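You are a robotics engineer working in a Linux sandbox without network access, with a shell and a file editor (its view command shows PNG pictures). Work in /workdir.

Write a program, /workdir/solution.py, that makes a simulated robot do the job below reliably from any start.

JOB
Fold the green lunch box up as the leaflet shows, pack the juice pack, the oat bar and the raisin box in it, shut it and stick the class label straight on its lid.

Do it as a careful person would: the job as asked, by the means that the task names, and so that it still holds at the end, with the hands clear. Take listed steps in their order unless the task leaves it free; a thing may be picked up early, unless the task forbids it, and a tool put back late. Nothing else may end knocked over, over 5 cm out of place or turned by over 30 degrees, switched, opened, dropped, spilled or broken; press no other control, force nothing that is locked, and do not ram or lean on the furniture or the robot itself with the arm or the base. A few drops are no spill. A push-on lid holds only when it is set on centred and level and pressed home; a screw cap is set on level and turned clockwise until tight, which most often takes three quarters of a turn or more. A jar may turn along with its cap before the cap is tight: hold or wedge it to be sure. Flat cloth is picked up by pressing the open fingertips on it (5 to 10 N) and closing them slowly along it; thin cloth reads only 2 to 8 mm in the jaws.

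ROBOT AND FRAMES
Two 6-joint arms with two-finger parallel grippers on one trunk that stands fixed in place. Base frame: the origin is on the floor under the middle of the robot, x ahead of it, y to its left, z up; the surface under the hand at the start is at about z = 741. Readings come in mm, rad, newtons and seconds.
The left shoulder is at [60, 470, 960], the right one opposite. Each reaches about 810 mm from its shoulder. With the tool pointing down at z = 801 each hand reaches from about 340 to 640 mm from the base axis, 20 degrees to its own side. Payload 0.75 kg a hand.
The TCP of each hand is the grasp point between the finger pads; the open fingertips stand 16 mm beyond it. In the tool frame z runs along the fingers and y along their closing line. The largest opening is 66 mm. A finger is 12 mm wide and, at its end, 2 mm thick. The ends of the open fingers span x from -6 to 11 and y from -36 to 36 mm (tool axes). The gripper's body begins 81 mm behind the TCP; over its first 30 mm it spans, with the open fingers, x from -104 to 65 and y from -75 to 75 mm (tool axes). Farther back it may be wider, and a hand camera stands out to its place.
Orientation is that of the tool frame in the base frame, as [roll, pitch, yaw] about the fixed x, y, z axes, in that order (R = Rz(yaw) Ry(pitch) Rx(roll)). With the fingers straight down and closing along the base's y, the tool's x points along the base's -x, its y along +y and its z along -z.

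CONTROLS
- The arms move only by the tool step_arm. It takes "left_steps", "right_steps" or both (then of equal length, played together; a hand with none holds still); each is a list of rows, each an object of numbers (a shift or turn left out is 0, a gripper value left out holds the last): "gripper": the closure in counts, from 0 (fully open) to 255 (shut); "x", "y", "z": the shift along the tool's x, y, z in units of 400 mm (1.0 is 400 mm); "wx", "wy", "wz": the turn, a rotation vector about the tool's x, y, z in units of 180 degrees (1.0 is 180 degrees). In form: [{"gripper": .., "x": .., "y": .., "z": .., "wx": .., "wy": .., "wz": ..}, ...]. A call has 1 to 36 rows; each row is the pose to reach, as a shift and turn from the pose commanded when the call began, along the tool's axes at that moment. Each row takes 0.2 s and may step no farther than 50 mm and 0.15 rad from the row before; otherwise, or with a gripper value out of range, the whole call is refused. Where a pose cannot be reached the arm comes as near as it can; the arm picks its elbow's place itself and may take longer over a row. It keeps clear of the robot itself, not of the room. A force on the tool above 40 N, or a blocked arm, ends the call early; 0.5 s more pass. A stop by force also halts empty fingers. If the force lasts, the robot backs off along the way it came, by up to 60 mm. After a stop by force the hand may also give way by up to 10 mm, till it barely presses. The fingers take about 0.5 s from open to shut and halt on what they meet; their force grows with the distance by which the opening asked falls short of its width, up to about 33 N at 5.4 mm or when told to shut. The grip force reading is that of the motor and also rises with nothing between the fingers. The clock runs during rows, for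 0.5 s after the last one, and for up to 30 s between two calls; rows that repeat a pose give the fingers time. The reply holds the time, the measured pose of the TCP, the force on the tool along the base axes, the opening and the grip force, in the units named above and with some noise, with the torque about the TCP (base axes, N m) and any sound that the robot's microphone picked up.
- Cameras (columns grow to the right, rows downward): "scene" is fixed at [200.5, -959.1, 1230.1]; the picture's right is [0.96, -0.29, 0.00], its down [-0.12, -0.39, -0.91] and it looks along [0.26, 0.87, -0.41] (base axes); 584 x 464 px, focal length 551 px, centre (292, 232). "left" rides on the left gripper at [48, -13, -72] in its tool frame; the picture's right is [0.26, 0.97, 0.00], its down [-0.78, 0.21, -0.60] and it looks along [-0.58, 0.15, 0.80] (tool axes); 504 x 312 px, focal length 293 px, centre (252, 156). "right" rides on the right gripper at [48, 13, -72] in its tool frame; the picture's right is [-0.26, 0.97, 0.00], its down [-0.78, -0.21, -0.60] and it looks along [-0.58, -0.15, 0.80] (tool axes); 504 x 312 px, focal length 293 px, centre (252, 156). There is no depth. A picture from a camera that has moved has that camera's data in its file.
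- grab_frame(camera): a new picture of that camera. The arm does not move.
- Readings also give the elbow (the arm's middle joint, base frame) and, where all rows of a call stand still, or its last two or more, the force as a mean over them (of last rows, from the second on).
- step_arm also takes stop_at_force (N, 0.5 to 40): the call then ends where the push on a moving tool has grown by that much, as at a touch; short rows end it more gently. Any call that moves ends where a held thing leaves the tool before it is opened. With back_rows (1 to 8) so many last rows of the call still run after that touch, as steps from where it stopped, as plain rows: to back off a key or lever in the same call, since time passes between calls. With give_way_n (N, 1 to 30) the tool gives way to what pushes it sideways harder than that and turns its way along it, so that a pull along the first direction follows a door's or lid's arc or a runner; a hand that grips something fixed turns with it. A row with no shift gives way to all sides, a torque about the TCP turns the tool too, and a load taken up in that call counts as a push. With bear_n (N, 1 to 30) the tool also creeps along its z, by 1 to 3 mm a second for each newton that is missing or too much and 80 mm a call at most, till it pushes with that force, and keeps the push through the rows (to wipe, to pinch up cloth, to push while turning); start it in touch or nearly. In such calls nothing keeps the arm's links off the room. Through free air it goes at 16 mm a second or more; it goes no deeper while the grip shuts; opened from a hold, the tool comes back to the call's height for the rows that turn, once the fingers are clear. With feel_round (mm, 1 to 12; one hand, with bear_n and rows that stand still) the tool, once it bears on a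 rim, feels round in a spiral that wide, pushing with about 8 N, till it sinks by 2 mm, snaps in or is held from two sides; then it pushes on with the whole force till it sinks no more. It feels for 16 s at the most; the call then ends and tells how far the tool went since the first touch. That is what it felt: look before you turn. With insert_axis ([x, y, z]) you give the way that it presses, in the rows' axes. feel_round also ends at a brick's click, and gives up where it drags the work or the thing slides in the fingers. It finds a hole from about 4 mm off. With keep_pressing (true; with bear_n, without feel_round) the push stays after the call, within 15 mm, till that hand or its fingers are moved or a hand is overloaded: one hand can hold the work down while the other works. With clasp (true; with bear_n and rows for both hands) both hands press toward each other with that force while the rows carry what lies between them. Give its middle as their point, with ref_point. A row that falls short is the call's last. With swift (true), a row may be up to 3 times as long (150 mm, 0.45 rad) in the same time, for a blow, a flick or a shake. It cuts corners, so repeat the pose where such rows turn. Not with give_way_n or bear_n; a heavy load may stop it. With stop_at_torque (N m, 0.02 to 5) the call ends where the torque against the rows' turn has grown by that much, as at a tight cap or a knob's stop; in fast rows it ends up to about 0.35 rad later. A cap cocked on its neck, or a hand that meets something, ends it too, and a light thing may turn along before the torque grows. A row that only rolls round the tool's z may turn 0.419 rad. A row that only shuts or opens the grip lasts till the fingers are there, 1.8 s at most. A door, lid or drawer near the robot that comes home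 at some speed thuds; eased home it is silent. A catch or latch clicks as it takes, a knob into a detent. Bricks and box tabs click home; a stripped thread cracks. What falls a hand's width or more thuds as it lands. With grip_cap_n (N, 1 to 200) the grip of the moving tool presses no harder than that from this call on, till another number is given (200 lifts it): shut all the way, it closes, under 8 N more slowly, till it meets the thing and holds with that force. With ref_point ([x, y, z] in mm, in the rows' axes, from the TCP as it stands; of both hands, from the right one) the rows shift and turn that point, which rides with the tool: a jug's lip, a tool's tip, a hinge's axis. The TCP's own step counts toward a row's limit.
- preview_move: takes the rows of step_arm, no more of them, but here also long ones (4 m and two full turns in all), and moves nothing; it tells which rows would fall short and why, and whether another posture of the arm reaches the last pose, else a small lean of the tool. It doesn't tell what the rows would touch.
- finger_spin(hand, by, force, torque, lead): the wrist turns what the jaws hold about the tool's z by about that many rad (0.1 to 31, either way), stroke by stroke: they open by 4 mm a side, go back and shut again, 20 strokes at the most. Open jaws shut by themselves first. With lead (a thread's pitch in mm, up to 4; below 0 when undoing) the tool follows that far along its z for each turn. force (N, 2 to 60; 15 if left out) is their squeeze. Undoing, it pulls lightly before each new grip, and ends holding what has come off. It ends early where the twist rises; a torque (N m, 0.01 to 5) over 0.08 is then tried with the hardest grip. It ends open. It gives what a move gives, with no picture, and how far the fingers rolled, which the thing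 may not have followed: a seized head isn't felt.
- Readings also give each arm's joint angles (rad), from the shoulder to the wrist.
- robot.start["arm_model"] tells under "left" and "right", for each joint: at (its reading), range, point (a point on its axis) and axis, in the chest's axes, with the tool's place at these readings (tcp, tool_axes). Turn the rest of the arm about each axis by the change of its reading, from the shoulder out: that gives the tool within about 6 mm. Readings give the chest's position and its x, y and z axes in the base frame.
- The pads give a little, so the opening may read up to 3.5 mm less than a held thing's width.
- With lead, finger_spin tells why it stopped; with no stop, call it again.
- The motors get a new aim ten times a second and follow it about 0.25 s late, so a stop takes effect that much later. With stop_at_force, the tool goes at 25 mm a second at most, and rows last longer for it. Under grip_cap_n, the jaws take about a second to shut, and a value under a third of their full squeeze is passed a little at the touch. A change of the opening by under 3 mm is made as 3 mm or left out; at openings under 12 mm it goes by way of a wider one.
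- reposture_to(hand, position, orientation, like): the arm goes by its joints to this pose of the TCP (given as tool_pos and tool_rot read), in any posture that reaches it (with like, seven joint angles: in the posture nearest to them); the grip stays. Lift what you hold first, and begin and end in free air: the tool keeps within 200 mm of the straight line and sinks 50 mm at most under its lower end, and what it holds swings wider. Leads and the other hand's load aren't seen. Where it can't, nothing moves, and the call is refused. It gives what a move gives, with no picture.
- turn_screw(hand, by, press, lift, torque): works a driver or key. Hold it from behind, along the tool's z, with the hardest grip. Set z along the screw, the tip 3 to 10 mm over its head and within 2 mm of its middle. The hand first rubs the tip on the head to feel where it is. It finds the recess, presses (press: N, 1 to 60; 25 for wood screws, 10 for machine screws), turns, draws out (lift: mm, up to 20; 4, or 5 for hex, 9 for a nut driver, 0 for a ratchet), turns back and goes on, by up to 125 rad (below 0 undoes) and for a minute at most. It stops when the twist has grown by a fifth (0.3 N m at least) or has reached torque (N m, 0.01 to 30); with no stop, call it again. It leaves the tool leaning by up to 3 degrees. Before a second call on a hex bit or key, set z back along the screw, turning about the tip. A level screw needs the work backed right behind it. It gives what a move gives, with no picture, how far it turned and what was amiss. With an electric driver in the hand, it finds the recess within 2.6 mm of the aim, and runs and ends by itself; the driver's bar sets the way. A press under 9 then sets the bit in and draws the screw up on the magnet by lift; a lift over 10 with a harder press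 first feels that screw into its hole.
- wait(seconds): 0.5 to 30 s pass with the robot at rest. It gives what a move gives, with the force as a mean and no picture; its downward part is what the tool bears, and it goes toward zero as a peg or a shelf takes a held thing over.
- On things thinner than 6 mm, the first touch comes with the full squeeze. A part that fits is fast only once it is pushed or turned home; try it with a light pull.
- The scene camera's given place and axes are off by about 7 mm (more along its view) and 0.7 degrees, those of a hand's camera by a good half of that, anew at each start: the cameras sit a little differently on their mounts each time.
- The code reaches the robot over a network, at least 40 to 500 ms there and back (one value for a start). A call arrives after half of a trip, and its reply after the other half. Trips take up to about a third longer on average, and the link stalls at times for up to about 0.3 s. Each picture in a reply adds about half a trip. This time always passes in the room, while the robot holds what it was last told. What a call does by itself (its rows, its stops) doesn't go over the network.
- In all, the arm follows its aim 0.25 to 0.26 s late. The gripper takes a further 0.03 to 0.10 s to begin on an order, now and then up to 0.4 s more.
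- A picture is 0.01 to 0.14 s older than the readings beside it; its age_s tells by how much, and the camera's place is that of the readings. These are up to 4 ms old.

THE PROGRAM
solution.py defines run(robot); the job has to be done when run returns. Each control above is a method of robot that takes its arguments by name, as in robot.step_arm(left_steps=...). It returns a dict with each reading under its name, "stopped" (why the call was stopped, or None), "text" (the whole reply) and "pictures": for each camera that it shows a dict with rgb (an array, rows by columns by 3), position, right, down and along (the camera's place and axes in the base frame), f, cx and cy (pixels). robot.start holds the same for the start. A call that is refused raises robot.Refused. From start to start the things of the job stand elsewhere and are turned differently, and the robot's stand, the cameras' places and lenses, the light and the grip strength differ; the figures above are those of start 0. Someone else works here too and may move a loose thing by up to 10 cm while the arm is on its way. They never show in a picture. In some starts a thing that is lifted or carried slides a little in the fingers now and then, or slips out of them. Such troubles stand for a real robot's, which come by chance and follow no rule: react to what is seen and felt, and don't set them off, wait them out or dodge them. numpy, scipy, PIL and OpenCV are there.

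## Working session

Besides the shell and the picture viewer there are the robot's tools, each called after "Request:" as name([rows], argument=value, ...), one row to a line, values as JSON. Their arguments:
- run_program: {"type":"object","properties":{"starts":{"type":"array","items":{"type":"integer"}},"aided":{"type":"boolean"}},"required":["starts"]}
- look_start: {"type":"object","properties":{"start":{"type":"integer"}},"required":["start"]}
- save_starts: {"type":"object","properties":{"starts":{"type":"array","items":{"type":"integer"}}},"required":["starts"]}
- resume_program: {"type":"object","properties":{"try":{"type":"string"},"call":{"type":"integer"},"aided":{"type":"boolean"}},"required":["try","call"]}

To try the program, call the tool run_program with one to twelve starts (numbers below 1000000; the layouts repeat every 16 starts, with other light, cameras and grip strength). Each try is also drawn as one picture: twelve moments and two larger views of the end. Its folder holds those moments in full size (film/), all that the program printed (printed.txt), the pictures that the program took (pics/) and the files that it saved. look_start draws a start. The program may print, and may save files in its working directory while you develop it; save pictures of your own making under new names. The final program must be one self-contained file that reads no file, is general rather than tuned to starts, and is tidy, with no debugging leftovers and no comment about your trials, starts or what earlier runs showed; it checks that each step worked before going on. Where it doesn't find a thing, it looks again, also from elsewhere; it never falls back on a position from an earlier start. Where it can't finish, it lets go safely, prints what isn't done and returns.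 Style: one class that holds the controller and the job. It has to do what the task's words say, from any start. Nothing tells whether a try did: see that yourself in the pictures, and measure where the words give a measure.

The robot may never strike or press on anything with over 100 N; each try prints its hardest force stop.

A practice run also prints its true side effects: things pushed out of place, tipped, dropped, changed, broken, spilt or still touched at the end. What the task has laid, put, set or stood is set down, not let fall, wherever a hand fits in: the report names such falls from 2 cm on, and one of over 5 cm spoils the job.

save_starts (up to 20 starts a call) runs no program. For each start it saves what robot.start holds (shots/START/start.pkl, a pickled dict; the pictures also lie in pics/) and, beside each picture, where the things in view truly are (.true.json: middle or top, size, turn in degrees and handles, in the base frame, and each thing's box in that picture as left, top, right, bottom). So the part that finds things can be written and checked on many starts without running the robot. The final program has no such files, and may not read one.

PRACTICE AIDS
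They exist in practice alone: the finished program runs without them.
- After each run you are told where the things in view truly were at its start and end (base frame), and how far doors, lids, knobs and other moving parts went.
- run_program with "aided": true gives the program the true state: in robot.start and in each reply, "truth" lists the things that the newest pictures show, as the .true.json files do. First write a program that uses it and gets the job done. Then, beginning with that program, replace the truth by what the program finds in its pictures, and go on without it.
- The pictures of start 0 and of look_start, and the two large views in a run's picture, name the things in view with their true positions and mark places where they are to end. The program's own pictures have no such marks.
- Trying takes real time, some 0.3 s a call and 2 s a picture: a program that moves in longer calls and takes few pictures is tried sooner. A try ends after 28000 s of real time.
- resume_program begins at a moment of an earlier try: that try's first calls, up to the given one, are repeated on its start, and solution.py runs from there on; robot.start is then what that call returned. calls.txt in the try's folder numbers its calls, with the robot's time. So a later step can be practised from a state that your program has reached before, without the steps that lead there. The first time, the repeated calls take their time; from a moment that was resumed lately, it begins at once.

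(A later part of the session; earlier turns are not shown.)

View /tmp/m.png

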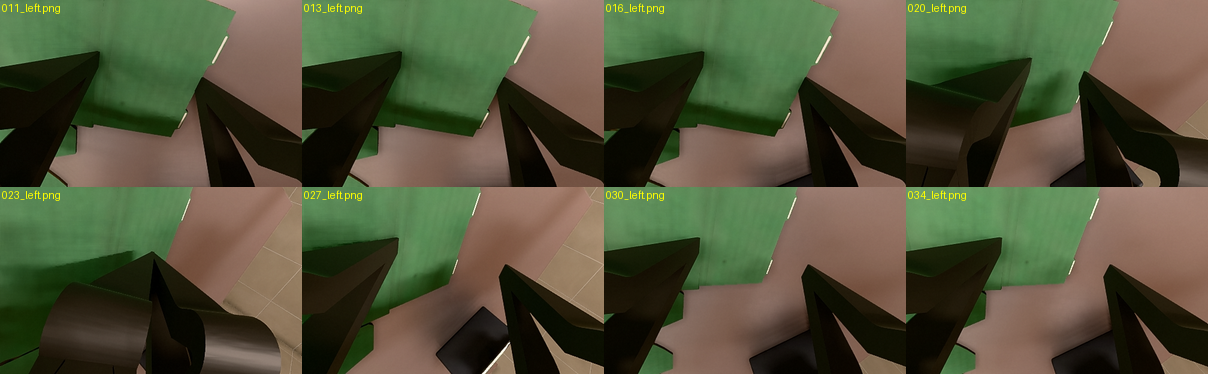

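```bash
cd /workdir; sed -i 's/for a in range(-210,120,30):/for a in (-20,-110,-198,-110,-20,70):/' solution.py; sed -i 's/009\*/010*/' dev/hull.py
```

```text
(no output)
```

Request:
run_program(starts=[11], aided=true)

```text
start 11: the program ran to its end; ended at 45 s after 33 calls; force stops 0; side effects: none; picture: runs/010_start11/film.png
truly, at the start (base frame, mm): green lunch box middle [377.0, -28.0, 735.0], turned -81.0 degrees; juice pack middle [428.0, -304.0, 749.0], turned -70.0 degrees; green lunch box inside top [381.0, -27.0, 737.0], turned -81.0 degrees; oat bar middle [562.0, -238.0, 742.0], turned -161.0 degrees; raisin box middle [548.0, -399.0, 743.0], turned 58.0 degrees; class label middle [521.0, 297.0, 809.0], turned -50.0 degrees; green lunch box left outer wall middle [357.0, 98.0, 735.0], turned to -0.0 degrees (shut 90.0, open 0.0); green lunch box left wall top middle [352.0, 130.0, 735.0], turned to 0.0 degrees (shut 90.0, open 0.0); green lunch box left inner wall middle [347.0, 161.0, 735.0], turned to 0.0 degrees (shut 90.0, open 0.0); green lunch box left front ear middle [278.0, 77.0, 735.0], turned to -0.0 degrees (shut 90.0, open 0.0); green lunch box right inner wall middle [406.0, -217.0, 735.0], turned to 0.0 degrees (shut 90.0, open 0.0); green lunch box left back ear middle [439.0, 102.0, 735.0], turned to 0.0 degrees (shut 90.0, open 0.0); green lunch box right wall top middle [401.0, -186.0, 735.0], turned to 0.0 degrees (shut 90.0, open 0.0); green lunch box front wall middle [295.0, -41.0, 735.0], turned to 0.0 degrees (shut 90.0, open 0.0); green lunch box right outer wall middle [396.0, -154.0, 735.0], turned to -0.0 degrees (shut 90.0, open 0.0); green lunch box right front ear middle [314.0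, -158.0, 735.0], turned to -0.0 degrees (shut 90.0, open 0.0)
truly, at the end (base frame, mm): green lunch box middle [377.0, -28.0, 735.0], turned -81.0 degrees; juice pack middle [428.0, -304.0, 749.0], turned -70.0 degrees; green lunch box inside top [381.0, -27.0, 737.0], turned -81.0 degrees; class label middle [521.0, 297.0, 809.0], turned -50.0 degrees; green lunch box left back ear middle [439.0, 102.0, 735.0], turned to 0.0 degrees (shut 90.0, open 0.0); green lunch box left wall top middle [352.0, 130.0, 735.0], turned to 0.0 degrees (shut 90.0, open 0.0); green lunch box left inner wall middle [347.0, 161.0, 735.0], turned to 0.0 degrees (shut 90.0, open 0.0); green lunch box left outer wall middle [357.0, 98.0, 735.0], turned to -0.0 degrees (shut 90.0, open 0.0); green lunch box left lid wing middle [523.0, 105.0, 735.0], turned to 0.0 degrees (shut 90.0, open 0.0); green lunch box left front ear middle [278.0, 77.0, 735.0], turned to -0.0 degrees (shut 90.0, open 0.0); green lunch box back wall middle [459.0, -15.0, 735.0], turned to -0.0 degrees (shut 90.0, open 0.0); green lunch box lid middle [539.0, -2.0, 735.0], turned to -0.0 degrees (shut 90.0, open 0.0); label feeder middle [554.0, 324.0, 771.0], turned -50.0 degrees; green lunch box front wall middle [295.0, -41.0, 735.0], turned to 0.0 degrees (shut 90.0, open 0.0); green lunch box tuck flap middle [616.0, 10.0, 735.0], turned to -0.0 degrees (shut 90.0, open 0.0); green lunch box right front ear middle [314.0, -158.0, 735.0], turned to -0.0 degrees (shut 90.0, open 0.0)
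truly, parts that move: green lunch box left outer wall turns from 90 (shut) to 0 (open) degrees: -0 at the start, -0 to -0 on the way, -0 at the end; green lunch box left wall top turns from 90 (shut) to 0 (open) degrees: 0 at the start, 0 to 0 on the way, 0 at the end; green lunch box left inner wall turns from 90 (shut) to 0 (open) degrees: 0 at the start, 0 to 0 on the way, 0 at the end; green lunch box left front ear turns from 90 (shut) to 0 (open) degrees: -0 at the start, -0 to -0 on the way, -0 at the end; green lunch box right inner wall turns from 90 (shut) to 0 (open) degrees: 0 at the start, 0 to 0 on the way, 0 at the end; green lunch box left back ear turns from 90 (shut) to 0 (open) degrees: 0 at the start, 0 to 0 on the way, 0 at the end; green lunch box right wall top turns from 90 (shut) to 0 (open) degrees: 0 at the start, 0 to 0 on the way, 0 at the end; green lunch box front wall turns from 90 (shut) to 0 (open) degrees: 0 at the start, 0 to 0 on the way, 0 at the end
```

```bash
cd /workdir; python3 dev/hull.py; tail -8 runs/010*/out.txt
```

```text
[ 248.2   39.6 -133.3]
l 32.1 aim [420. 150. 870.] err [ 2.1 -1.1 -2.1] F [-3.  3. -0.] w 0.0 25.2
l 34.2 aim [420. 150. 870.] err [ 2.  -1.2 -2.1] F [-3.  1. -0.] w 65.6 0.2
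l 35.8 aim [420. 150. 870.] err [ 2.  -1.2 -2.1] F [-3.  2.  0.] w 54.8 0.0
l 37.6 aim [420. 150. 870.] err [ 2.  -1.2 -2.1] F [-3.  1.  1.] w 44.8 0.1
l 39.5 aim [420. 150. 870.] err [ 2.  -1.2 -2.1] F [-3.  2.  0.] w 34.8 0.0
l 41.3 aim [420. 150. 870.] err [ 2.  -1.2 -2.1] F [-4.  2.  0.] w 24.8 0.0
l 42.9 aim [420. 150. 870.] err [ 2.  -1.2 -2.1] F [-2.  2.  0.] w 14.8 0.0
l 44.5 aim [420. 150. 870.] err [ 2.  -1.2 -2.1] F [-4.  2.  0.] w 0.0 26.2Traceback (most recent call last):
  File "/workdir/dev/hull.py", line 19, in <module>
    for v in range(-120,101,20): x=int((v+125)*2.5);im[::4,x]=(0,255,255);cv2.putText(im,str(v),(x-10,555),0,.35,(0,0,255))
                                                    ~~^^^^^^^
IndexError: index 562 is out of bounds for axis 1 with size 560
```

View /tmp/m.png

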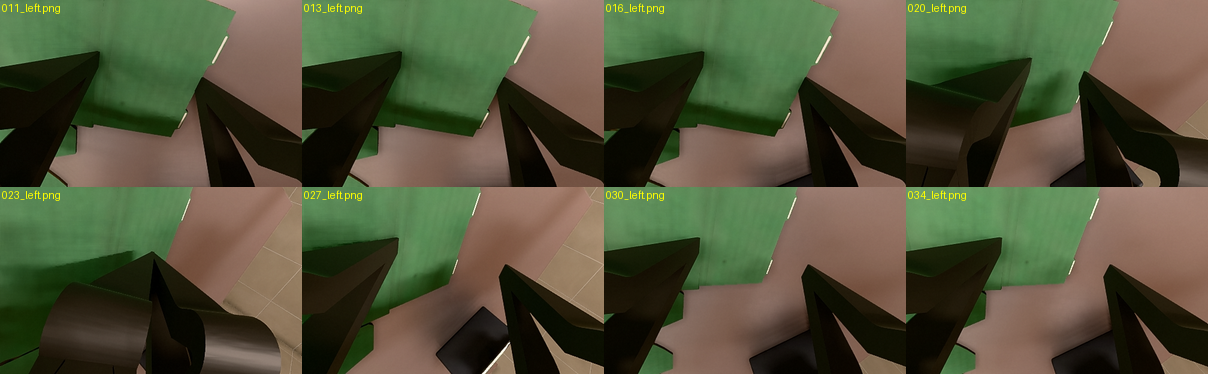

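```bash
cd /workdir; sed -i 's/range(-120,101,20)/range(-120,81,20)/' dev/hull.py; rm /tmp/m.png; python3 dev/hull.py
```

```text
[ 248.2   39.6 -133.3]
[ -48.8  247.  -133.1]
[ 248.2   39.6 -133.3]
```

View /tmp/m.png

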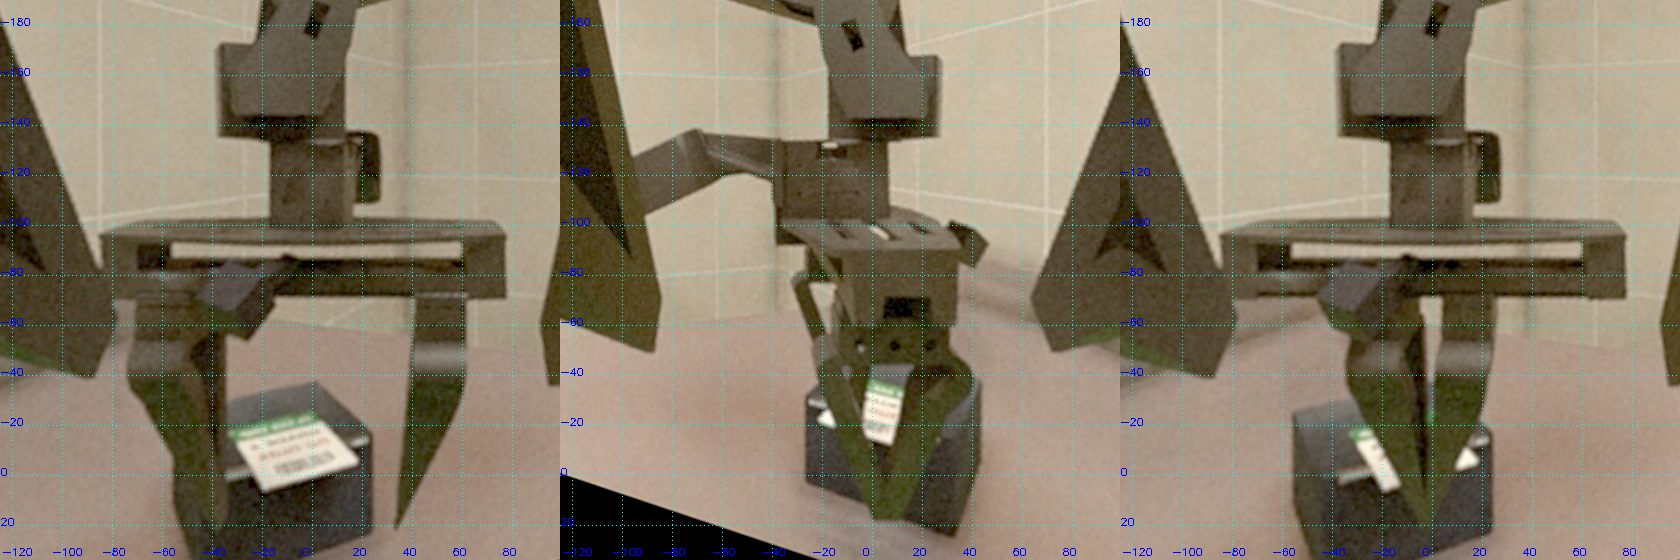

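```bash
cd /workdir; cat > /tmp/f.py <<'E'
import sys,glob; sys.path.insert(0,'/workdir/dev')
from lib0 import *
log=pickle.load(open(glob.glob('/workdir/runs/010*/log.pkl')[0],'rb'))
E=[e for e in log if e['tag']=='fing']
ims=[]
for e in [E[0],E[2],E[4],E[6]]:
    im=cv2.resize((255*(e['pic']['rgb']/255.)**.5).astype(np.uint8),None,fx=1.5,fy=1.5)
    for x in range(0,504,50): im[::5,int(x*1.5)]=(0,255,255);cv2.putText(im,str(x),(int(x*1.5),10),0,.35,(0,0,255))
    for y in range(0,312,50): im[int(y*1.5),::5]=(0,255,255);cv2.putText(im,str(y),(0,int(y*1.5)),0,.35,(0,0,255))
    ims.append(im)
cv2.imwrite('/tmp/m.png',np.vstack([np.hstack(ims[:2]),np.hstack(ims[2:])])[...,::-1])
np.set_printoptions(precision=3)
for s in range(6):
    st=pickle.load(open(f'/workdir/shots/{s}/start.pkl','rb'))
    for h in ('left','right'):
        p=st['pictures'][h];R=rpy(st[h+'_tool_rot']);print(s,h,R.T@(p['position']-st[h+'_tool_pos']),R.T@p['along'],p['f'],st['chest position'],st['arm_model'][h]['point'][1])
E
python3 /tmp/f.py; python3 dev/mont.py /tmp/m2.png 4 0.55 0 shots/{0,1,2,3,4,5,6,7,8,9,10,12}/pics/000_left.png
```

```text
0 left [ 48.658 -12.427 -73.32 ] [-0.578  0.153  0.802] 292.6 [0.1, -0.0, 960.2] [60.0, 470.0, 0.0]
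0 right [ 47.459  12.466 -73.107] [-0.577 -0.153  0.802] 292.6 [0.1, -0.0, 960.2] [60.0, -470.0, 0.0]
1 left [ 48.589 -12.298 -73.504] [-0.577  0.152  0.803] 292.6 [0.1, -0.1, 959.8] [60.0, 470.0, 0.0]
1 right [ 48.18   12.578 -72.747] [-0.577 -0.155  0.802] 292.6 [0.1, -0.1, 959.8] [60.0, -470.0, 0.0]
2 left [ 48.639 -12.355 -73.346] [-0.577  0.152  0.802] 292.6 [-0.1, 0.1, 959.8] [60.0, 470.0, 0.0]
2 right [ 47.88   12.484 -72.903] [-0.577 -0.152  0.802] 292.6 [-0.1, 0.1, 959.8] [60.0, -470.0, 0.0]
3 left [ 48.289 -12.372 -73.596] [-0.577  0.151  0.802] 292.6 [-0.1, 0.1, 960.1] [60.0, 470.0, 0.0]
3 right [ 47.534  12.538 -73.147] [-0.576 -0.154  0.803] 292.6 [-0.1, 0.1, 960.1] [60.0, -470.0, 0.0]
4 left [ 48.535 -12.326 -73.524] [-0.577  0.152  0.803] 292.6 [-0.1, 0.2, 960.1] [60.0, 470.0, 0.0]
4 right [ 47.657  12.494 -72.917] [-0.576 -0.154  0.803] 292.6 [-0.1, 0.2, 960.1] [60.0, -470.0, 0.0]
5 left [ 48.482 -12.056 -73.053] [-0.577  0.152  0.802] 292.6 [-0.0, 0.1, 960.1] [60.0, 470.0, 0.0]
5 right [ 48.063  12.089 -72.989] [-0.576 -0.153  0.803] 292.6 [-0.0, 0.1, 960.1] [60.0, -470.0, 0.0]
```

View /tmp/m.png

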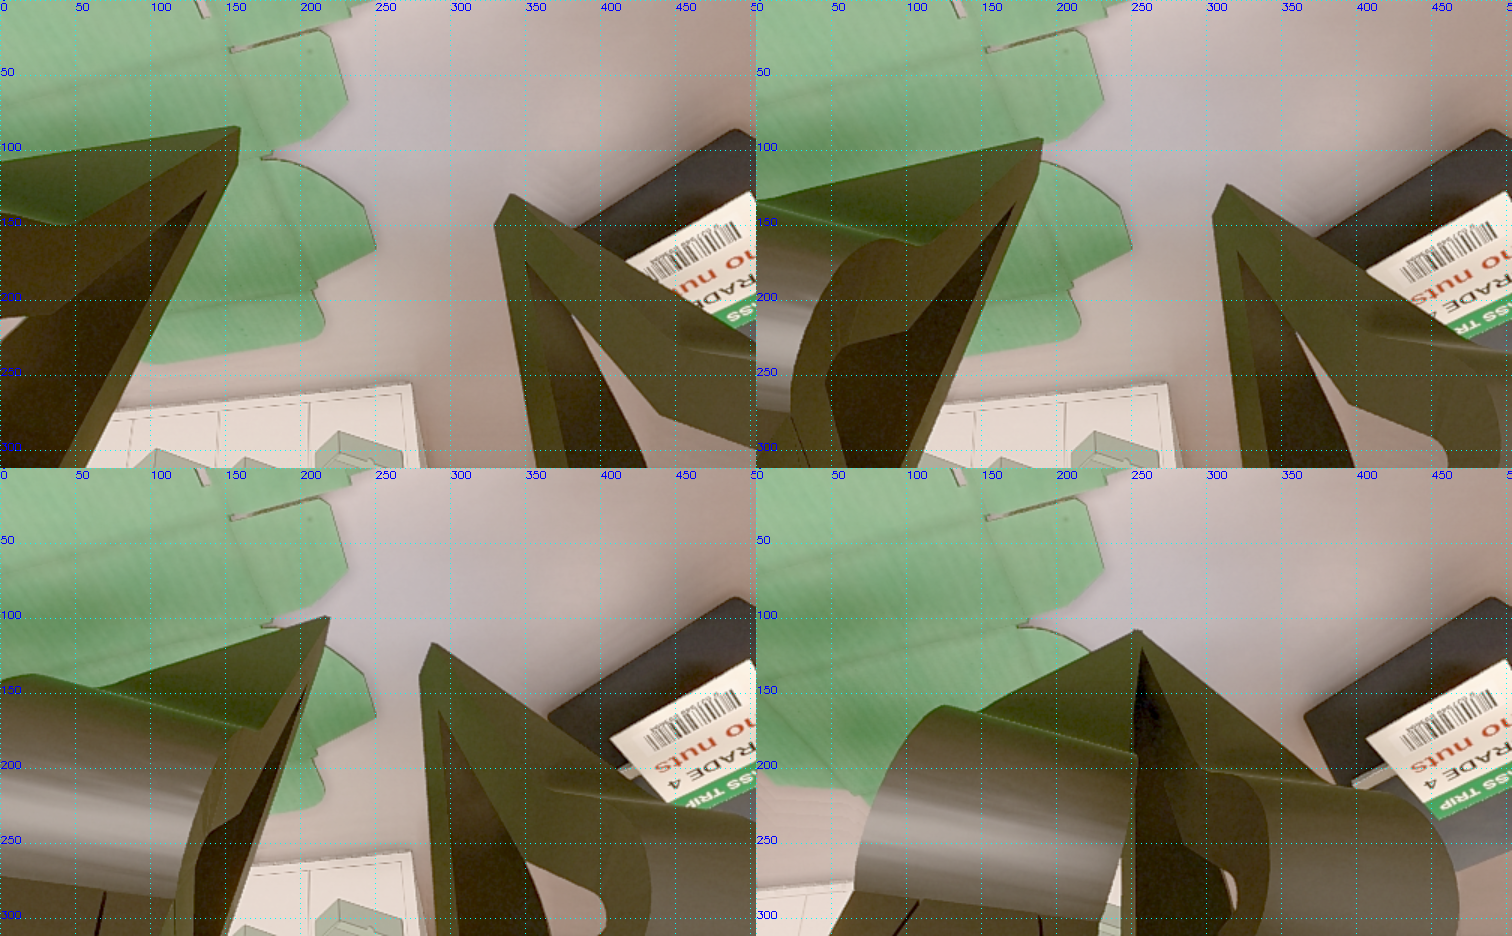

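View /tmp/m2.png

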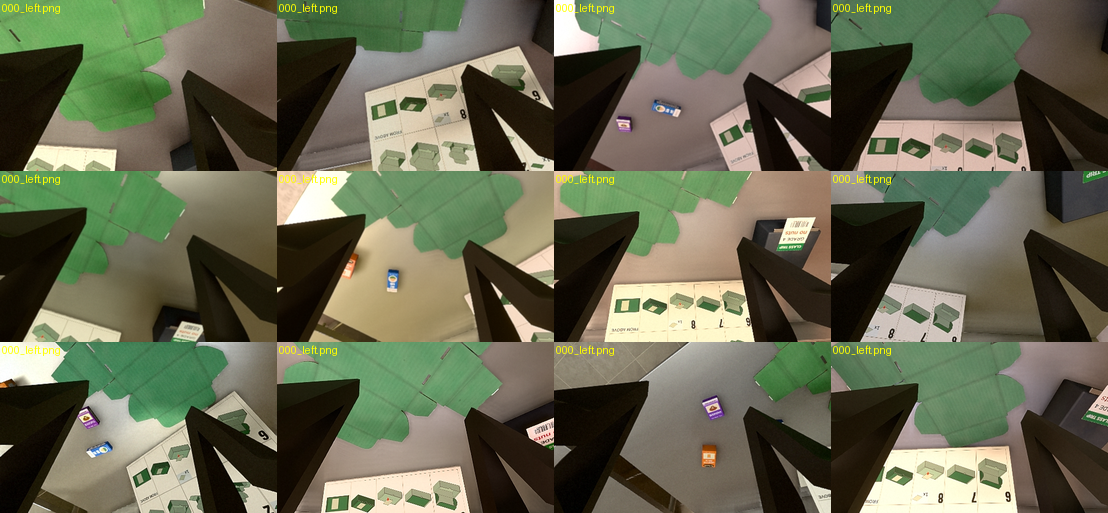

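```bash
cd /workdir; sed -i "s/'%s=%.0f'%/'%s=%.1f'%/" dev/lib1.py; sed -i 's/def tips(s,h,ps,side=0,v=40,wv=.11,hold=0,w=None,\*\*kw):/def tips(s,h,ps,side=0,v=40,wv=.11,hold=0,w=None,g=None,**kw):/; s/np.pi),G(wi)\]/np.pi),G(wi if g is None else g)]/; s/off=lambda w:A(0,side/off=lambda w:A(2.5,side/' dev/lib1.py; cat dev/lib0.py dev/lib1.py > solution.py; cat >> solution.py <<'E'
def run(robot):
    b=C(robot); b.frame([376.8,-28.1,734.5],-81.1)
    b.sync('right',[300,-350,1000]); b.sync('left',[330,200,1000])
    b.tips('right',[([40,-20,110],Ry(35)@tool([0,0,-1],[0,-1,0]))])
    T=lambda a:Ry(-a)@tool([0,0,-1],[-1,0,0]); h='left'
    a=A(-156.5,0,2.5)
    b.tips(h,[(a+[0,0,50],T(1.5))],side=-1)
    b.tips(h,[(a+[0,0,5],T(1.5))],side=-1,v=6)
    b.tips(h,[(a+[0,0,-5],T(1.5))],side=-1,v=2); b.state('left')
    b.tips(h,[(a+[0,0,-5],T(1.5),64)],side=-1,v=2,hold=4,grip_cap_n=8,g=0); b.state('left')
    for t in (-20,-30,-45):
        b.tips(h,[(a+[0,0,-5],T(t),62)],side=-1,wv=.08,g=0); b.state('left','right')
    b.tips(h,[(a+[0,0,-3],T(t),66)],side=-1); b.state('left','right')
    b.tips(h,[(a+[10,0,60],T(-20),66)],side=-1); b.state('left','right')
    robot.wait(seconds=20); b.state('left','right')
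    b.save()
E
```

```text
(no output)
```

Request:
run_program(starts=[11], aided=true)

```text
start 11: the program ran to its end; ended at 45 s after 27 calls; force stops 0; side effects: none; picture: runs/011_start11/film.png
truly, at the start (base frame, mm): green lunch box middle [377.0, -28.0, 735.0], turned -81.0 degrees; juice pack middle [428.0, -304.0, 749.0], turned -70.0 degrees; green lunch box inside top [381.0, -27.0, 737.0], turned -81.0 degrees; oat bar middle [562.0, -238.0, 742.0], turned -161.0 degrees; raisin box middle [548.0, -399.0, 743.0], turned 58.0 degrees; class label middle [521.0, 297.0, 809.0], turned -50.0 degrees; green lunch box left outer wall middle [357.0, 98.0, 735.0], turned to -0.0 degrees (shut 90.0, open 0.0); green lunch box left wall top middle [352.0, 130.0, 735.0], turned to 0.0 degrees (shut 90.0, open 0.0); green lunch box left inner wall middle [347.0, 161.0, 735.0], turned to 0.0 degrees (shut 90.0, open 0.0); green lunch box left front ear middle [278.0, 77.0, 735.0], turned to -0.0 degrees (shut 90.0, open 0.0); green lunch box right inner wall middle [406.0, -217.0, 735.0], turned to 0.0 degrees (shut 90.0, open 0.0); green lunch box left back ear middle [439.0, 102.0, 735.0], turned to 0.0 degrees (shut 90.0, open 0.0); green lunch box right wall top middle [401.0, -186.0, 735.0], turned to 0.0 degrees (shut 90.0, open 0.0); green lunch box front wall middle [295.0, -41.0, 735.0], turned to 0.0 degrees (shut 90.0, open 0.0); green lunch box right outer wall middle [396.0, -154.0, 735.0], turned to -0.0 degrees (shut 90.0, open 0.0); green lunch box right front ear middle [314.0, -158.0, 735.0], turned to -0.0 degrees (shut 90.0, open 0.0)
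truly, at the end (base frame, mm): green lunch box middle [380.0, -35.0, 735.0], turned -82.0 degrees; juice pack middle [428.0, -304.0, 749.0], turned -70.0 degrees; oat bar middle [562.0, -238.0, 742.0], turned -161.0 degrees; raisin box middle [548.0, -399.0, 743.0], turned 58.0 degrees; class label middle [521.0, 297.0, 809.0], turned -50.0 degrees; green lunch box left inner wall middle [352.0, 155.0, 737.0], turned to 2.6 degrees (shut 90.0, open 0.0); green lunch box left wall top middle [357.0, 123.0, 735.0], turned to 0.1 degrees (shut 90.0, open 0.0); green lunch box left outer wall middle [361.0, 91.0, 735.0], turned to -0.0 degrees (shut 90.0, open 0.0); green lunch box left back ear middle [443.0, 94.0, 735.0], turned to 0.0 degrees (shut 90.0, open 0.0); green lunch box left front ear middle [282.0, 71.0, 735.0], turned to 0.0 degrees (shut 90.0, open 0.0); green lunch box front wall middle [298.0, -47.0, 735.0], turned to 0.0 degrees (shut 90.0, open 0.0); green lunch box right outer wall middle [398.0, -161.0, 735.0], turned to 0.0 degrees (shut 90.0, open 0.0); green lunch box right front ear middle [316.0, -164.0, 735.0], turned to 0.0 degrees (shut 90.0, open 0.0); green lunch box back wall middle [462.0, -23.0, 735.0], turned to -0.0 degrees (shut 90.0, open 0.0); green lunch box right back ear middle [477.0, -141.0, 735.0], turned to 0.0 degrees (shut 90.0, open 0.0); green lunch box right inner wall middle [407.0, -224.0, 735.0], turned to 0.0 degrees (shut 90.0, open 0.0)
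truly, parts that move: green lunch box left outer wall turns from 90 (shut) to 0 (open) degrees: -0 at the start, -0 to -0 on the way, -0 at the end; green lunch box left wall top turns from 90 (shut) to 0 (open) degrees: 0 at the start, -0.3 to 11.7 on the way, 0.1 at the end; green lunch box left inner wall turns from 90 (shut) to 0 (open) degrees: 0 at the start, 0 to 12.3 on the way, 2.6 at the end; green lunch box left front ear turns from 90 (shut) to 0 (open) degrees: -0 at the start, -0 to -0 on the way, 0 at the end; green lunch box right inner wall turns from 90 (shut) to 0 (open) degrees: 0 at the start, 0 to 0 on the way, 0 at the end; green lunch box left back ear turns from 90 (shut) to 0 (open) degrees: 0 at the start, 0 to 0 on the way, 0 at the end; green lunch box right wall top turns from 90 (shut) to 0 (open) degrees: 0 at the start, 0 to 0 on the way, 0 at the end; green lunch box front wall turns from 90 (shut) to 0 (open) degrees: 0 at the start, 0 to 0 on the way, 0 at the end
```

```bash
/workdir/dev/show.sh left 8
```

```text
sync [ 0.6  1.7 -4.6] [ 0.5 -0.3  2.1 -0.   1.3  0.5]
sync [ 1.  -0.4 -9.9] [-0.8  0.1  1.7 -0.   1.4 -0.8]
r 6.4 aim [ 40. -20. 110.] err [ 1.6 -1.7 -1.8] F [ 4. -7.  2.] w 66.0 0.0
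l 8.2 aim [-156.5    0.    52.5] err [-0.1  0.7  1.1] F [-3. -1.  3.] w 66.0 0.0
l 10.5 aim [-156.5    0.     7.5] err [-0.9 -1.6 -2.9] F [-0.  1.  3.] w 66.0 0.1
l 12.1 aim [-156.5    0.    -2.5] err [ 1.8 -0.2  4.8] F [-5. -3. 13.] w 65.6 0.0
   BOX [2.1 0.9 0.5] -81.0 0 lwt=0.2
l 14.0 aim [-156.5    0.    -2.5] err [2.3 0.3 4.8] F [-10.  -5.  11.] w 63.2 8.9
   BOX [2.1 0.9 0.5] -81.0 0 lwt=0.4
l 15.9 aim [-156.5    0.    -2.5] err [1.8 0.8 5.5] F [-10.  -5.  13.] w 62.4 5.7
   BOX [3.2 1.7 0.5] -81.0 0 liw=12.3 lwt=11.7
l 18.1 aim [-156.5    0.    -2.5] err [2.  0.8 3. ] F [-3. -1.  6.] w 49.6 0.0
   BOX [2.1 0.9 0.5] -81.0 0 liw=2.6
l 20.2 aim [-156.5    0.    -2.5] err [ 0.6 -1.1 -1.9] F [-12.  -5.   4.] w 19.2 0.1
   BOX [1.1 1.  0.5] -81.0 0 liw=2.6 lwt=-0.3
l 21.9 aim [-156.5    0.    -0.5] err [1.1 2.1 4.3] F [10.  5. -0.] w 65.2 0.1
   BOX [7.3 2.1 0.5] -82.0 0 liw=2.6 lwt=0.1
l 23.7 aim [-146.5    0.    62.5] err [-0.3  1.2 -2.3] F [ 9.  5. -2.] w 65.6 0.0
   BOX [7.3 2.1 0.5] -82.0 0 liw=2.6 lwt=0.1
   BOX [7.3 2.1 0.5] -82.0 0 liw=2.6 lwt=0.1
```

```bash
cd /workdir; cat dev/lib0.py dev/lib1.py > solution.py; cat >> solution.py <<'E'
def pinch(b,h,a,out,L,flip,top,obs):
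    out=A(*out);Z=A(0,0,1);ax=np.cross(out,Z);sd=-flip
    T=lambda t:rv(ax*np.radians(t))@tool(-Z,out*flip)
    b.tips(h,[(a+70*Z,T(-2.2),66)],side=sd)
    b.tips(h,[(a+8*Z,T(-2.2))],side=sd,v=8)
    b.tips(h,[(a+3*Z,T(-2.2))],side=sd,v=2); e=(b.tip-a)*[1,1,0]; a=a-e
    b.tips(h,[(a-6*Z,T(-2.2))],side=sd,v=2); b.state(h)
    b.tips(h,[(a-6*Z,T(-2.2),L)],side=sd,hold=2,g=L-2.5); b.state(h)
    for f0,f1 in ((0,.3),(.3,1)):
        b.tips(h,[(a-6*Z+out*2*f,T(-2.2+f*top),L-2.5-5*f) for f in np.linspace(f0,f1,6)[1:]],side=sd); b.state(h,obs)
    b.tips(h,[(a+5*Z,T(top),66)],side=sd,hold=2); b.state(h,obs)
    b.tips(h,[(a+5*Z-T(top)[:,2]*60,T(top),66)],side=sd); b.state(h,obs)
def run(robot):
    b=C(robot); b.frame([376.8,-28.1,734.5],-81.1)
    b.sync('right',[300,-350,1000]); b.sync('left',[330,300,1000])
    try:
        pinch(b,'left',A(-107,47.5,2.5),[0,1,0],62.5,1,52,'scene')
        b.tips('left',[([-260,-60,200],Rz(81)@DOWN)])
        t=b.state()['green lunch box']; b.frame([*t['centre'][:2],734.5],t['yaw'])
        pinch(b,'right',A(50,-50,2.5),[0,-1,0],62.7,1,42,'scene')
    finally: b.save()
E
```

```text
(no output)
```

Request:
run_program(starts=[11], aided=true)

```text
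start 11: the program ran to its end; ended at 43 s after 42 calls; force stops 0; side effects: none; picture: runs/012_start11/film.png
truly, at the start (base frame, mm): green lunch box middle [377.0, -28.0, 735.0], turned -81.0 degrees; juice pack middle [428.0, -304.0, 749.0], turned -70.0 degrees; green lunch box inside top [381.0, -27.0, 737.0], turned -81.0 degrees; oat bar middle [562.0, -238.0, 742.0], turned -161.0 degrees; raisin box middle [548.0, -399.0, 743.0], turned 58.0 degrees; class label middle [521.0, 297.0, 809.0], turned -50.0 degrees; green lunch box left outer wall middle [357.0, 98.0, 735.0], turned to -0.0 degrees (shut 90.0, open 0.0); green lunch box left wall top middle [352.0, 130.0, 735.0], turned to 0.0 degrees (shut 90.0, open 0.0); green lunch box left inner wall middle [347.0, 161.0, 735.0], turned to 0.0 degrees (shut 90.0, open 0.0); green lunch box left front ear middle [278.0, 77.0, 735.0], turned to -0.0 degrees (shut 90.0, open 0.0); green lunch box right inner wall middle [406.0, -217.0, 735.0], turned to 0.0 degrees (shut 90.0, open 0.0); green lunch box left back ear middle [439.0, 102.0, 735.0], turned to 0.0 degrees (shut 90.0, open 0.0); green lunch box right wall top middle [401.0, -186.0, 735.0], turned to 0.0 degrees (shut 90.0, open 0.0); green lunch box front wall middle [295.0, -41.0, 735.0], turned to 0.0 degrees (shut 90.0, open 0.0); green lunch box right outer wall middle [396.0, -154.0, 735.0], turned to -0.0 degrees (shut 90.0, open 0.0); green lunch box right front ear middle [314.0, -158.0, 735.0], turned to -0.0 degrees (shut 90.0, open 0.0)
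truly, at the end (base frame, mm): green lunch box middle [385.0, -24.0, 735.0], turned -82.0 degrees; juice pack middle [428.0, -304.0, 749.0], turned -70.0 degrees; green lunch box inside top [389.0, -24.0, 737.0], turned -82.0 degrees; oat bar middle [562.0, -238.0, 742.0], turned -161.0 degrees; class label middle [521.0, 297.0, 809.0], turned -50.0 degrees; green lunch box front wall middle [303.0, -36.0, 736.0], turned to 2.5 degrees (shut 90.0, open 0.0); green lunch box right outer wall middle [403.0, -151.0, 735.0], turned to 0.1 degrees (shut 90.0, open 0.0); green lunch box right front ear middle [321.0, -154.0, 736.0], turned to 0.0 degrees (shut 90.0, open 0.0); green lunch box right wall top middle [408.0, -183.0, 735.0], turned to -0.0 degrees (shut 90.0, open 0.0); green lunch box back wall middle [467.0, -12.0, 735.0], turned to -0.0 degrees (shut 90.0, open 0.0); green lunch box right back ear middle [483.0, -130.0, 735.0], turned to 0.0 degrees (shut 90.0, open 0.0); green lunch box right inner wall middle [412.0, -214.0, 735.0], turned to 0.0 degrees (shut 90.0, open 0.0); green lunch box left front ear middle [287.0, 81.0, 736.0], turned to 0.0 degrees (shut 90.0, open 0.0); green lunch box left outer wall middle [366.0, 102.0, 735.0], turned to 0.1 degrees (shut 90.0, open 0.0); green lunch box lid middle [547.0, -1.0, 735.0], turned to -0.0 degrees (shut 90.0, open 0.0); green lunch box right lid wing middle [564.0, -108.0, 735.0], turned to 0.0 degrees (shut 90.0, open 0.0)
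truly, parts that move: green lunch box left outer wall turns from 90 (shut) to 0 (open) degrees: -0 at the start, -0 to 0.1 on the way, 0.1 at the end; green lunch box left wall top turns from 90 (shut) to 0 (open) degrees: 0 at the start, 0 to 0 on the way, 0 at the end; green lunch box left inner wall turns from 90 (shut) to 0 (open) degrees: 0 at the start, 0 to 0 on the way, 0 at the end; green lunch box left front ear turns from 90 (shut) to 0 (open) degrees: -0 at the start, -0 to -0 on the way, 0 at the end; green lunch box right inner wall turns from 90 (shut) to 0 (open) degrees: 0 at the start, 0 to 0 on the way, 0 at the end; green lunch box left back ear turns from 90 (shut) to 0 (open) degrees: 0 at the start, 0 to 0 on the way, 0 at the end; green lunch box right wall top turns from 90 (shut) to 0 (open) degrees: 0 at the start, 0 to 0 on the way, -0 at the end; green lunch box front wall turns from 90 (shut) to 0 (open) degrees: 0 at the start, 0 to 13.1 on the way, 2.5 at the end
```

```bash
/workdir/dev/show.sh 'left|right' 12 4 0.55
```

```text
sync [ 0.6  1.7 -4.6] [ 0.5 -0.3  2.1 -0.   1.3  0.5]
sync [ 0.3  0.1 -6.6] [-0.6 -0.1  1.9 -0.   1.4 -0.6]
l 6.0 aim [-107.    47.5   72.5] err [ 0.2 -2.3 -1.9] F [-11.  -7.   1.] w 66.0 0.2
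l 8.2 aim [-107.    47.5   10.5] err [-1.  -2.8 -1.8] F [1. 2. 2.] w 66.0 0.1
l 9.5 aim [-107.    47.5    5.5] err [-1.7 -3.8 -3. ] F [-4. -4.  3.] w 66.0 0.0
l 11.1 aim [-105.3   51.3   -3.5] err [2.5 1.1 5.6] F [-11.  -8.  10.] w 65.6 0.1
   BOX [2.2 1.9 0.5] -82.0 0 
l 12.5 aim [-105.3   51.3   -3.5] err [2.1 3.6 6.1] F [ 8.  7. -2.] w 59.6 0.0
   BOX [2.2 1.9 0.5] -82.0 0 
l 14.3 aim [-105.3   51.9   -3.5] err [1.8 3.9 6.8] F [9. 7. 1.] w 59.2 0.0
   BOX [2.2 1.9 0.5] -82.0 0 
l 17.6 aim [-105.3   53.3   -3.5] err [3.1 1.7 7.7] F [-1. -2. 12.] w 55.2 0.0
   BOX [2.2 1.9 0.5] -82.0 0 
l 19.2 aim [-105.3   51.3    7.5] err [ 1.1 -1.4 -2.1] F [ 9.  4. -6.] w 66.0 0.1
   BOX [1.1 1.  0.5] -81.0 0 
l 20.6 aim [-105.3    4.    44.4] err [ 0.8 -2.8 -1.4] F [ 8.  2. -6.] w 66.0 0.1
   BOX [1.1 1.  0.5] -81.0 0 
l 24.6 aim [-260.  -60.  200.] err [-0.7  0.2 -0.5] F [ 7.  4. -2.] w 66.0 0.2
   BOX [1.1 1.  0.5] -81.0 0 
r 28.6 aim [ 50.  -50.   72.5] err [ 0.7 -0.6 -2.2] F [ 5. -6.  1.] w 66.0 0.0
r 30.9 aim [ 50.  -50.   10.5] err [ 0.1 -0.7 -1.5] F [-1.  2.  3.] w 66.0 0.0
r 32.1 aim [ 50.  -50.    5.5] err [ 0.3 -0.8 -1.1] F [-2.  1.  3.] w 66.0 0.0
r 33.7 aim [ 49.7 -49.2  -3.5] err [-1.8  1.8  7.7] F [ 9. -8. 17.] w 65.6 0.0
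   BOX [-1.7  2.3  0.5] -82.0 0 
r 35.1 aim [ 49.7 -49.2  -3.5] err [-2.7  1.9  7.8] F [ 9. -9. 18.] w 62.4 6.6
   BOX [-2.5  3.4  0.5] -82.0 0 fw=0.2
r 37.0 aim [ 49.7 -49.8  -3.5] err [-3.4  1.   8.1] F [ 9. -8. 15.] w 60.8 6.7
   BOX [-3.3  4.6  0.5] -82.0 0 fw=13.1
r 39.2 aim [ 49.7 -51.2  -3.5] err [-4.   2.5  9. ] F [ 5. -9. 13.] w 55.2 0.0
   BOX [-3.   6.6  0.5] -82.0 0 fw=2.5
r 40.8 aim [ 49.7 -49.2   7.5] err [-1.5  2.1  4.4] F [ 3. -4. -1.] w 66.0 0.0
   BOX [-3.8  7.7  0.5] -82.0 0 fw=2.5 low=0.1 row=0.1
r 42.2 aim [49.7 -9.  52.1] err [ 1.7  0.2 -2.7] F [  9. -13.   2.] w 66.0 0.0
   BOX [-3.8  7.7  0.5] -82.0 0 fw=2.5 low=0.1 row=0.1
```

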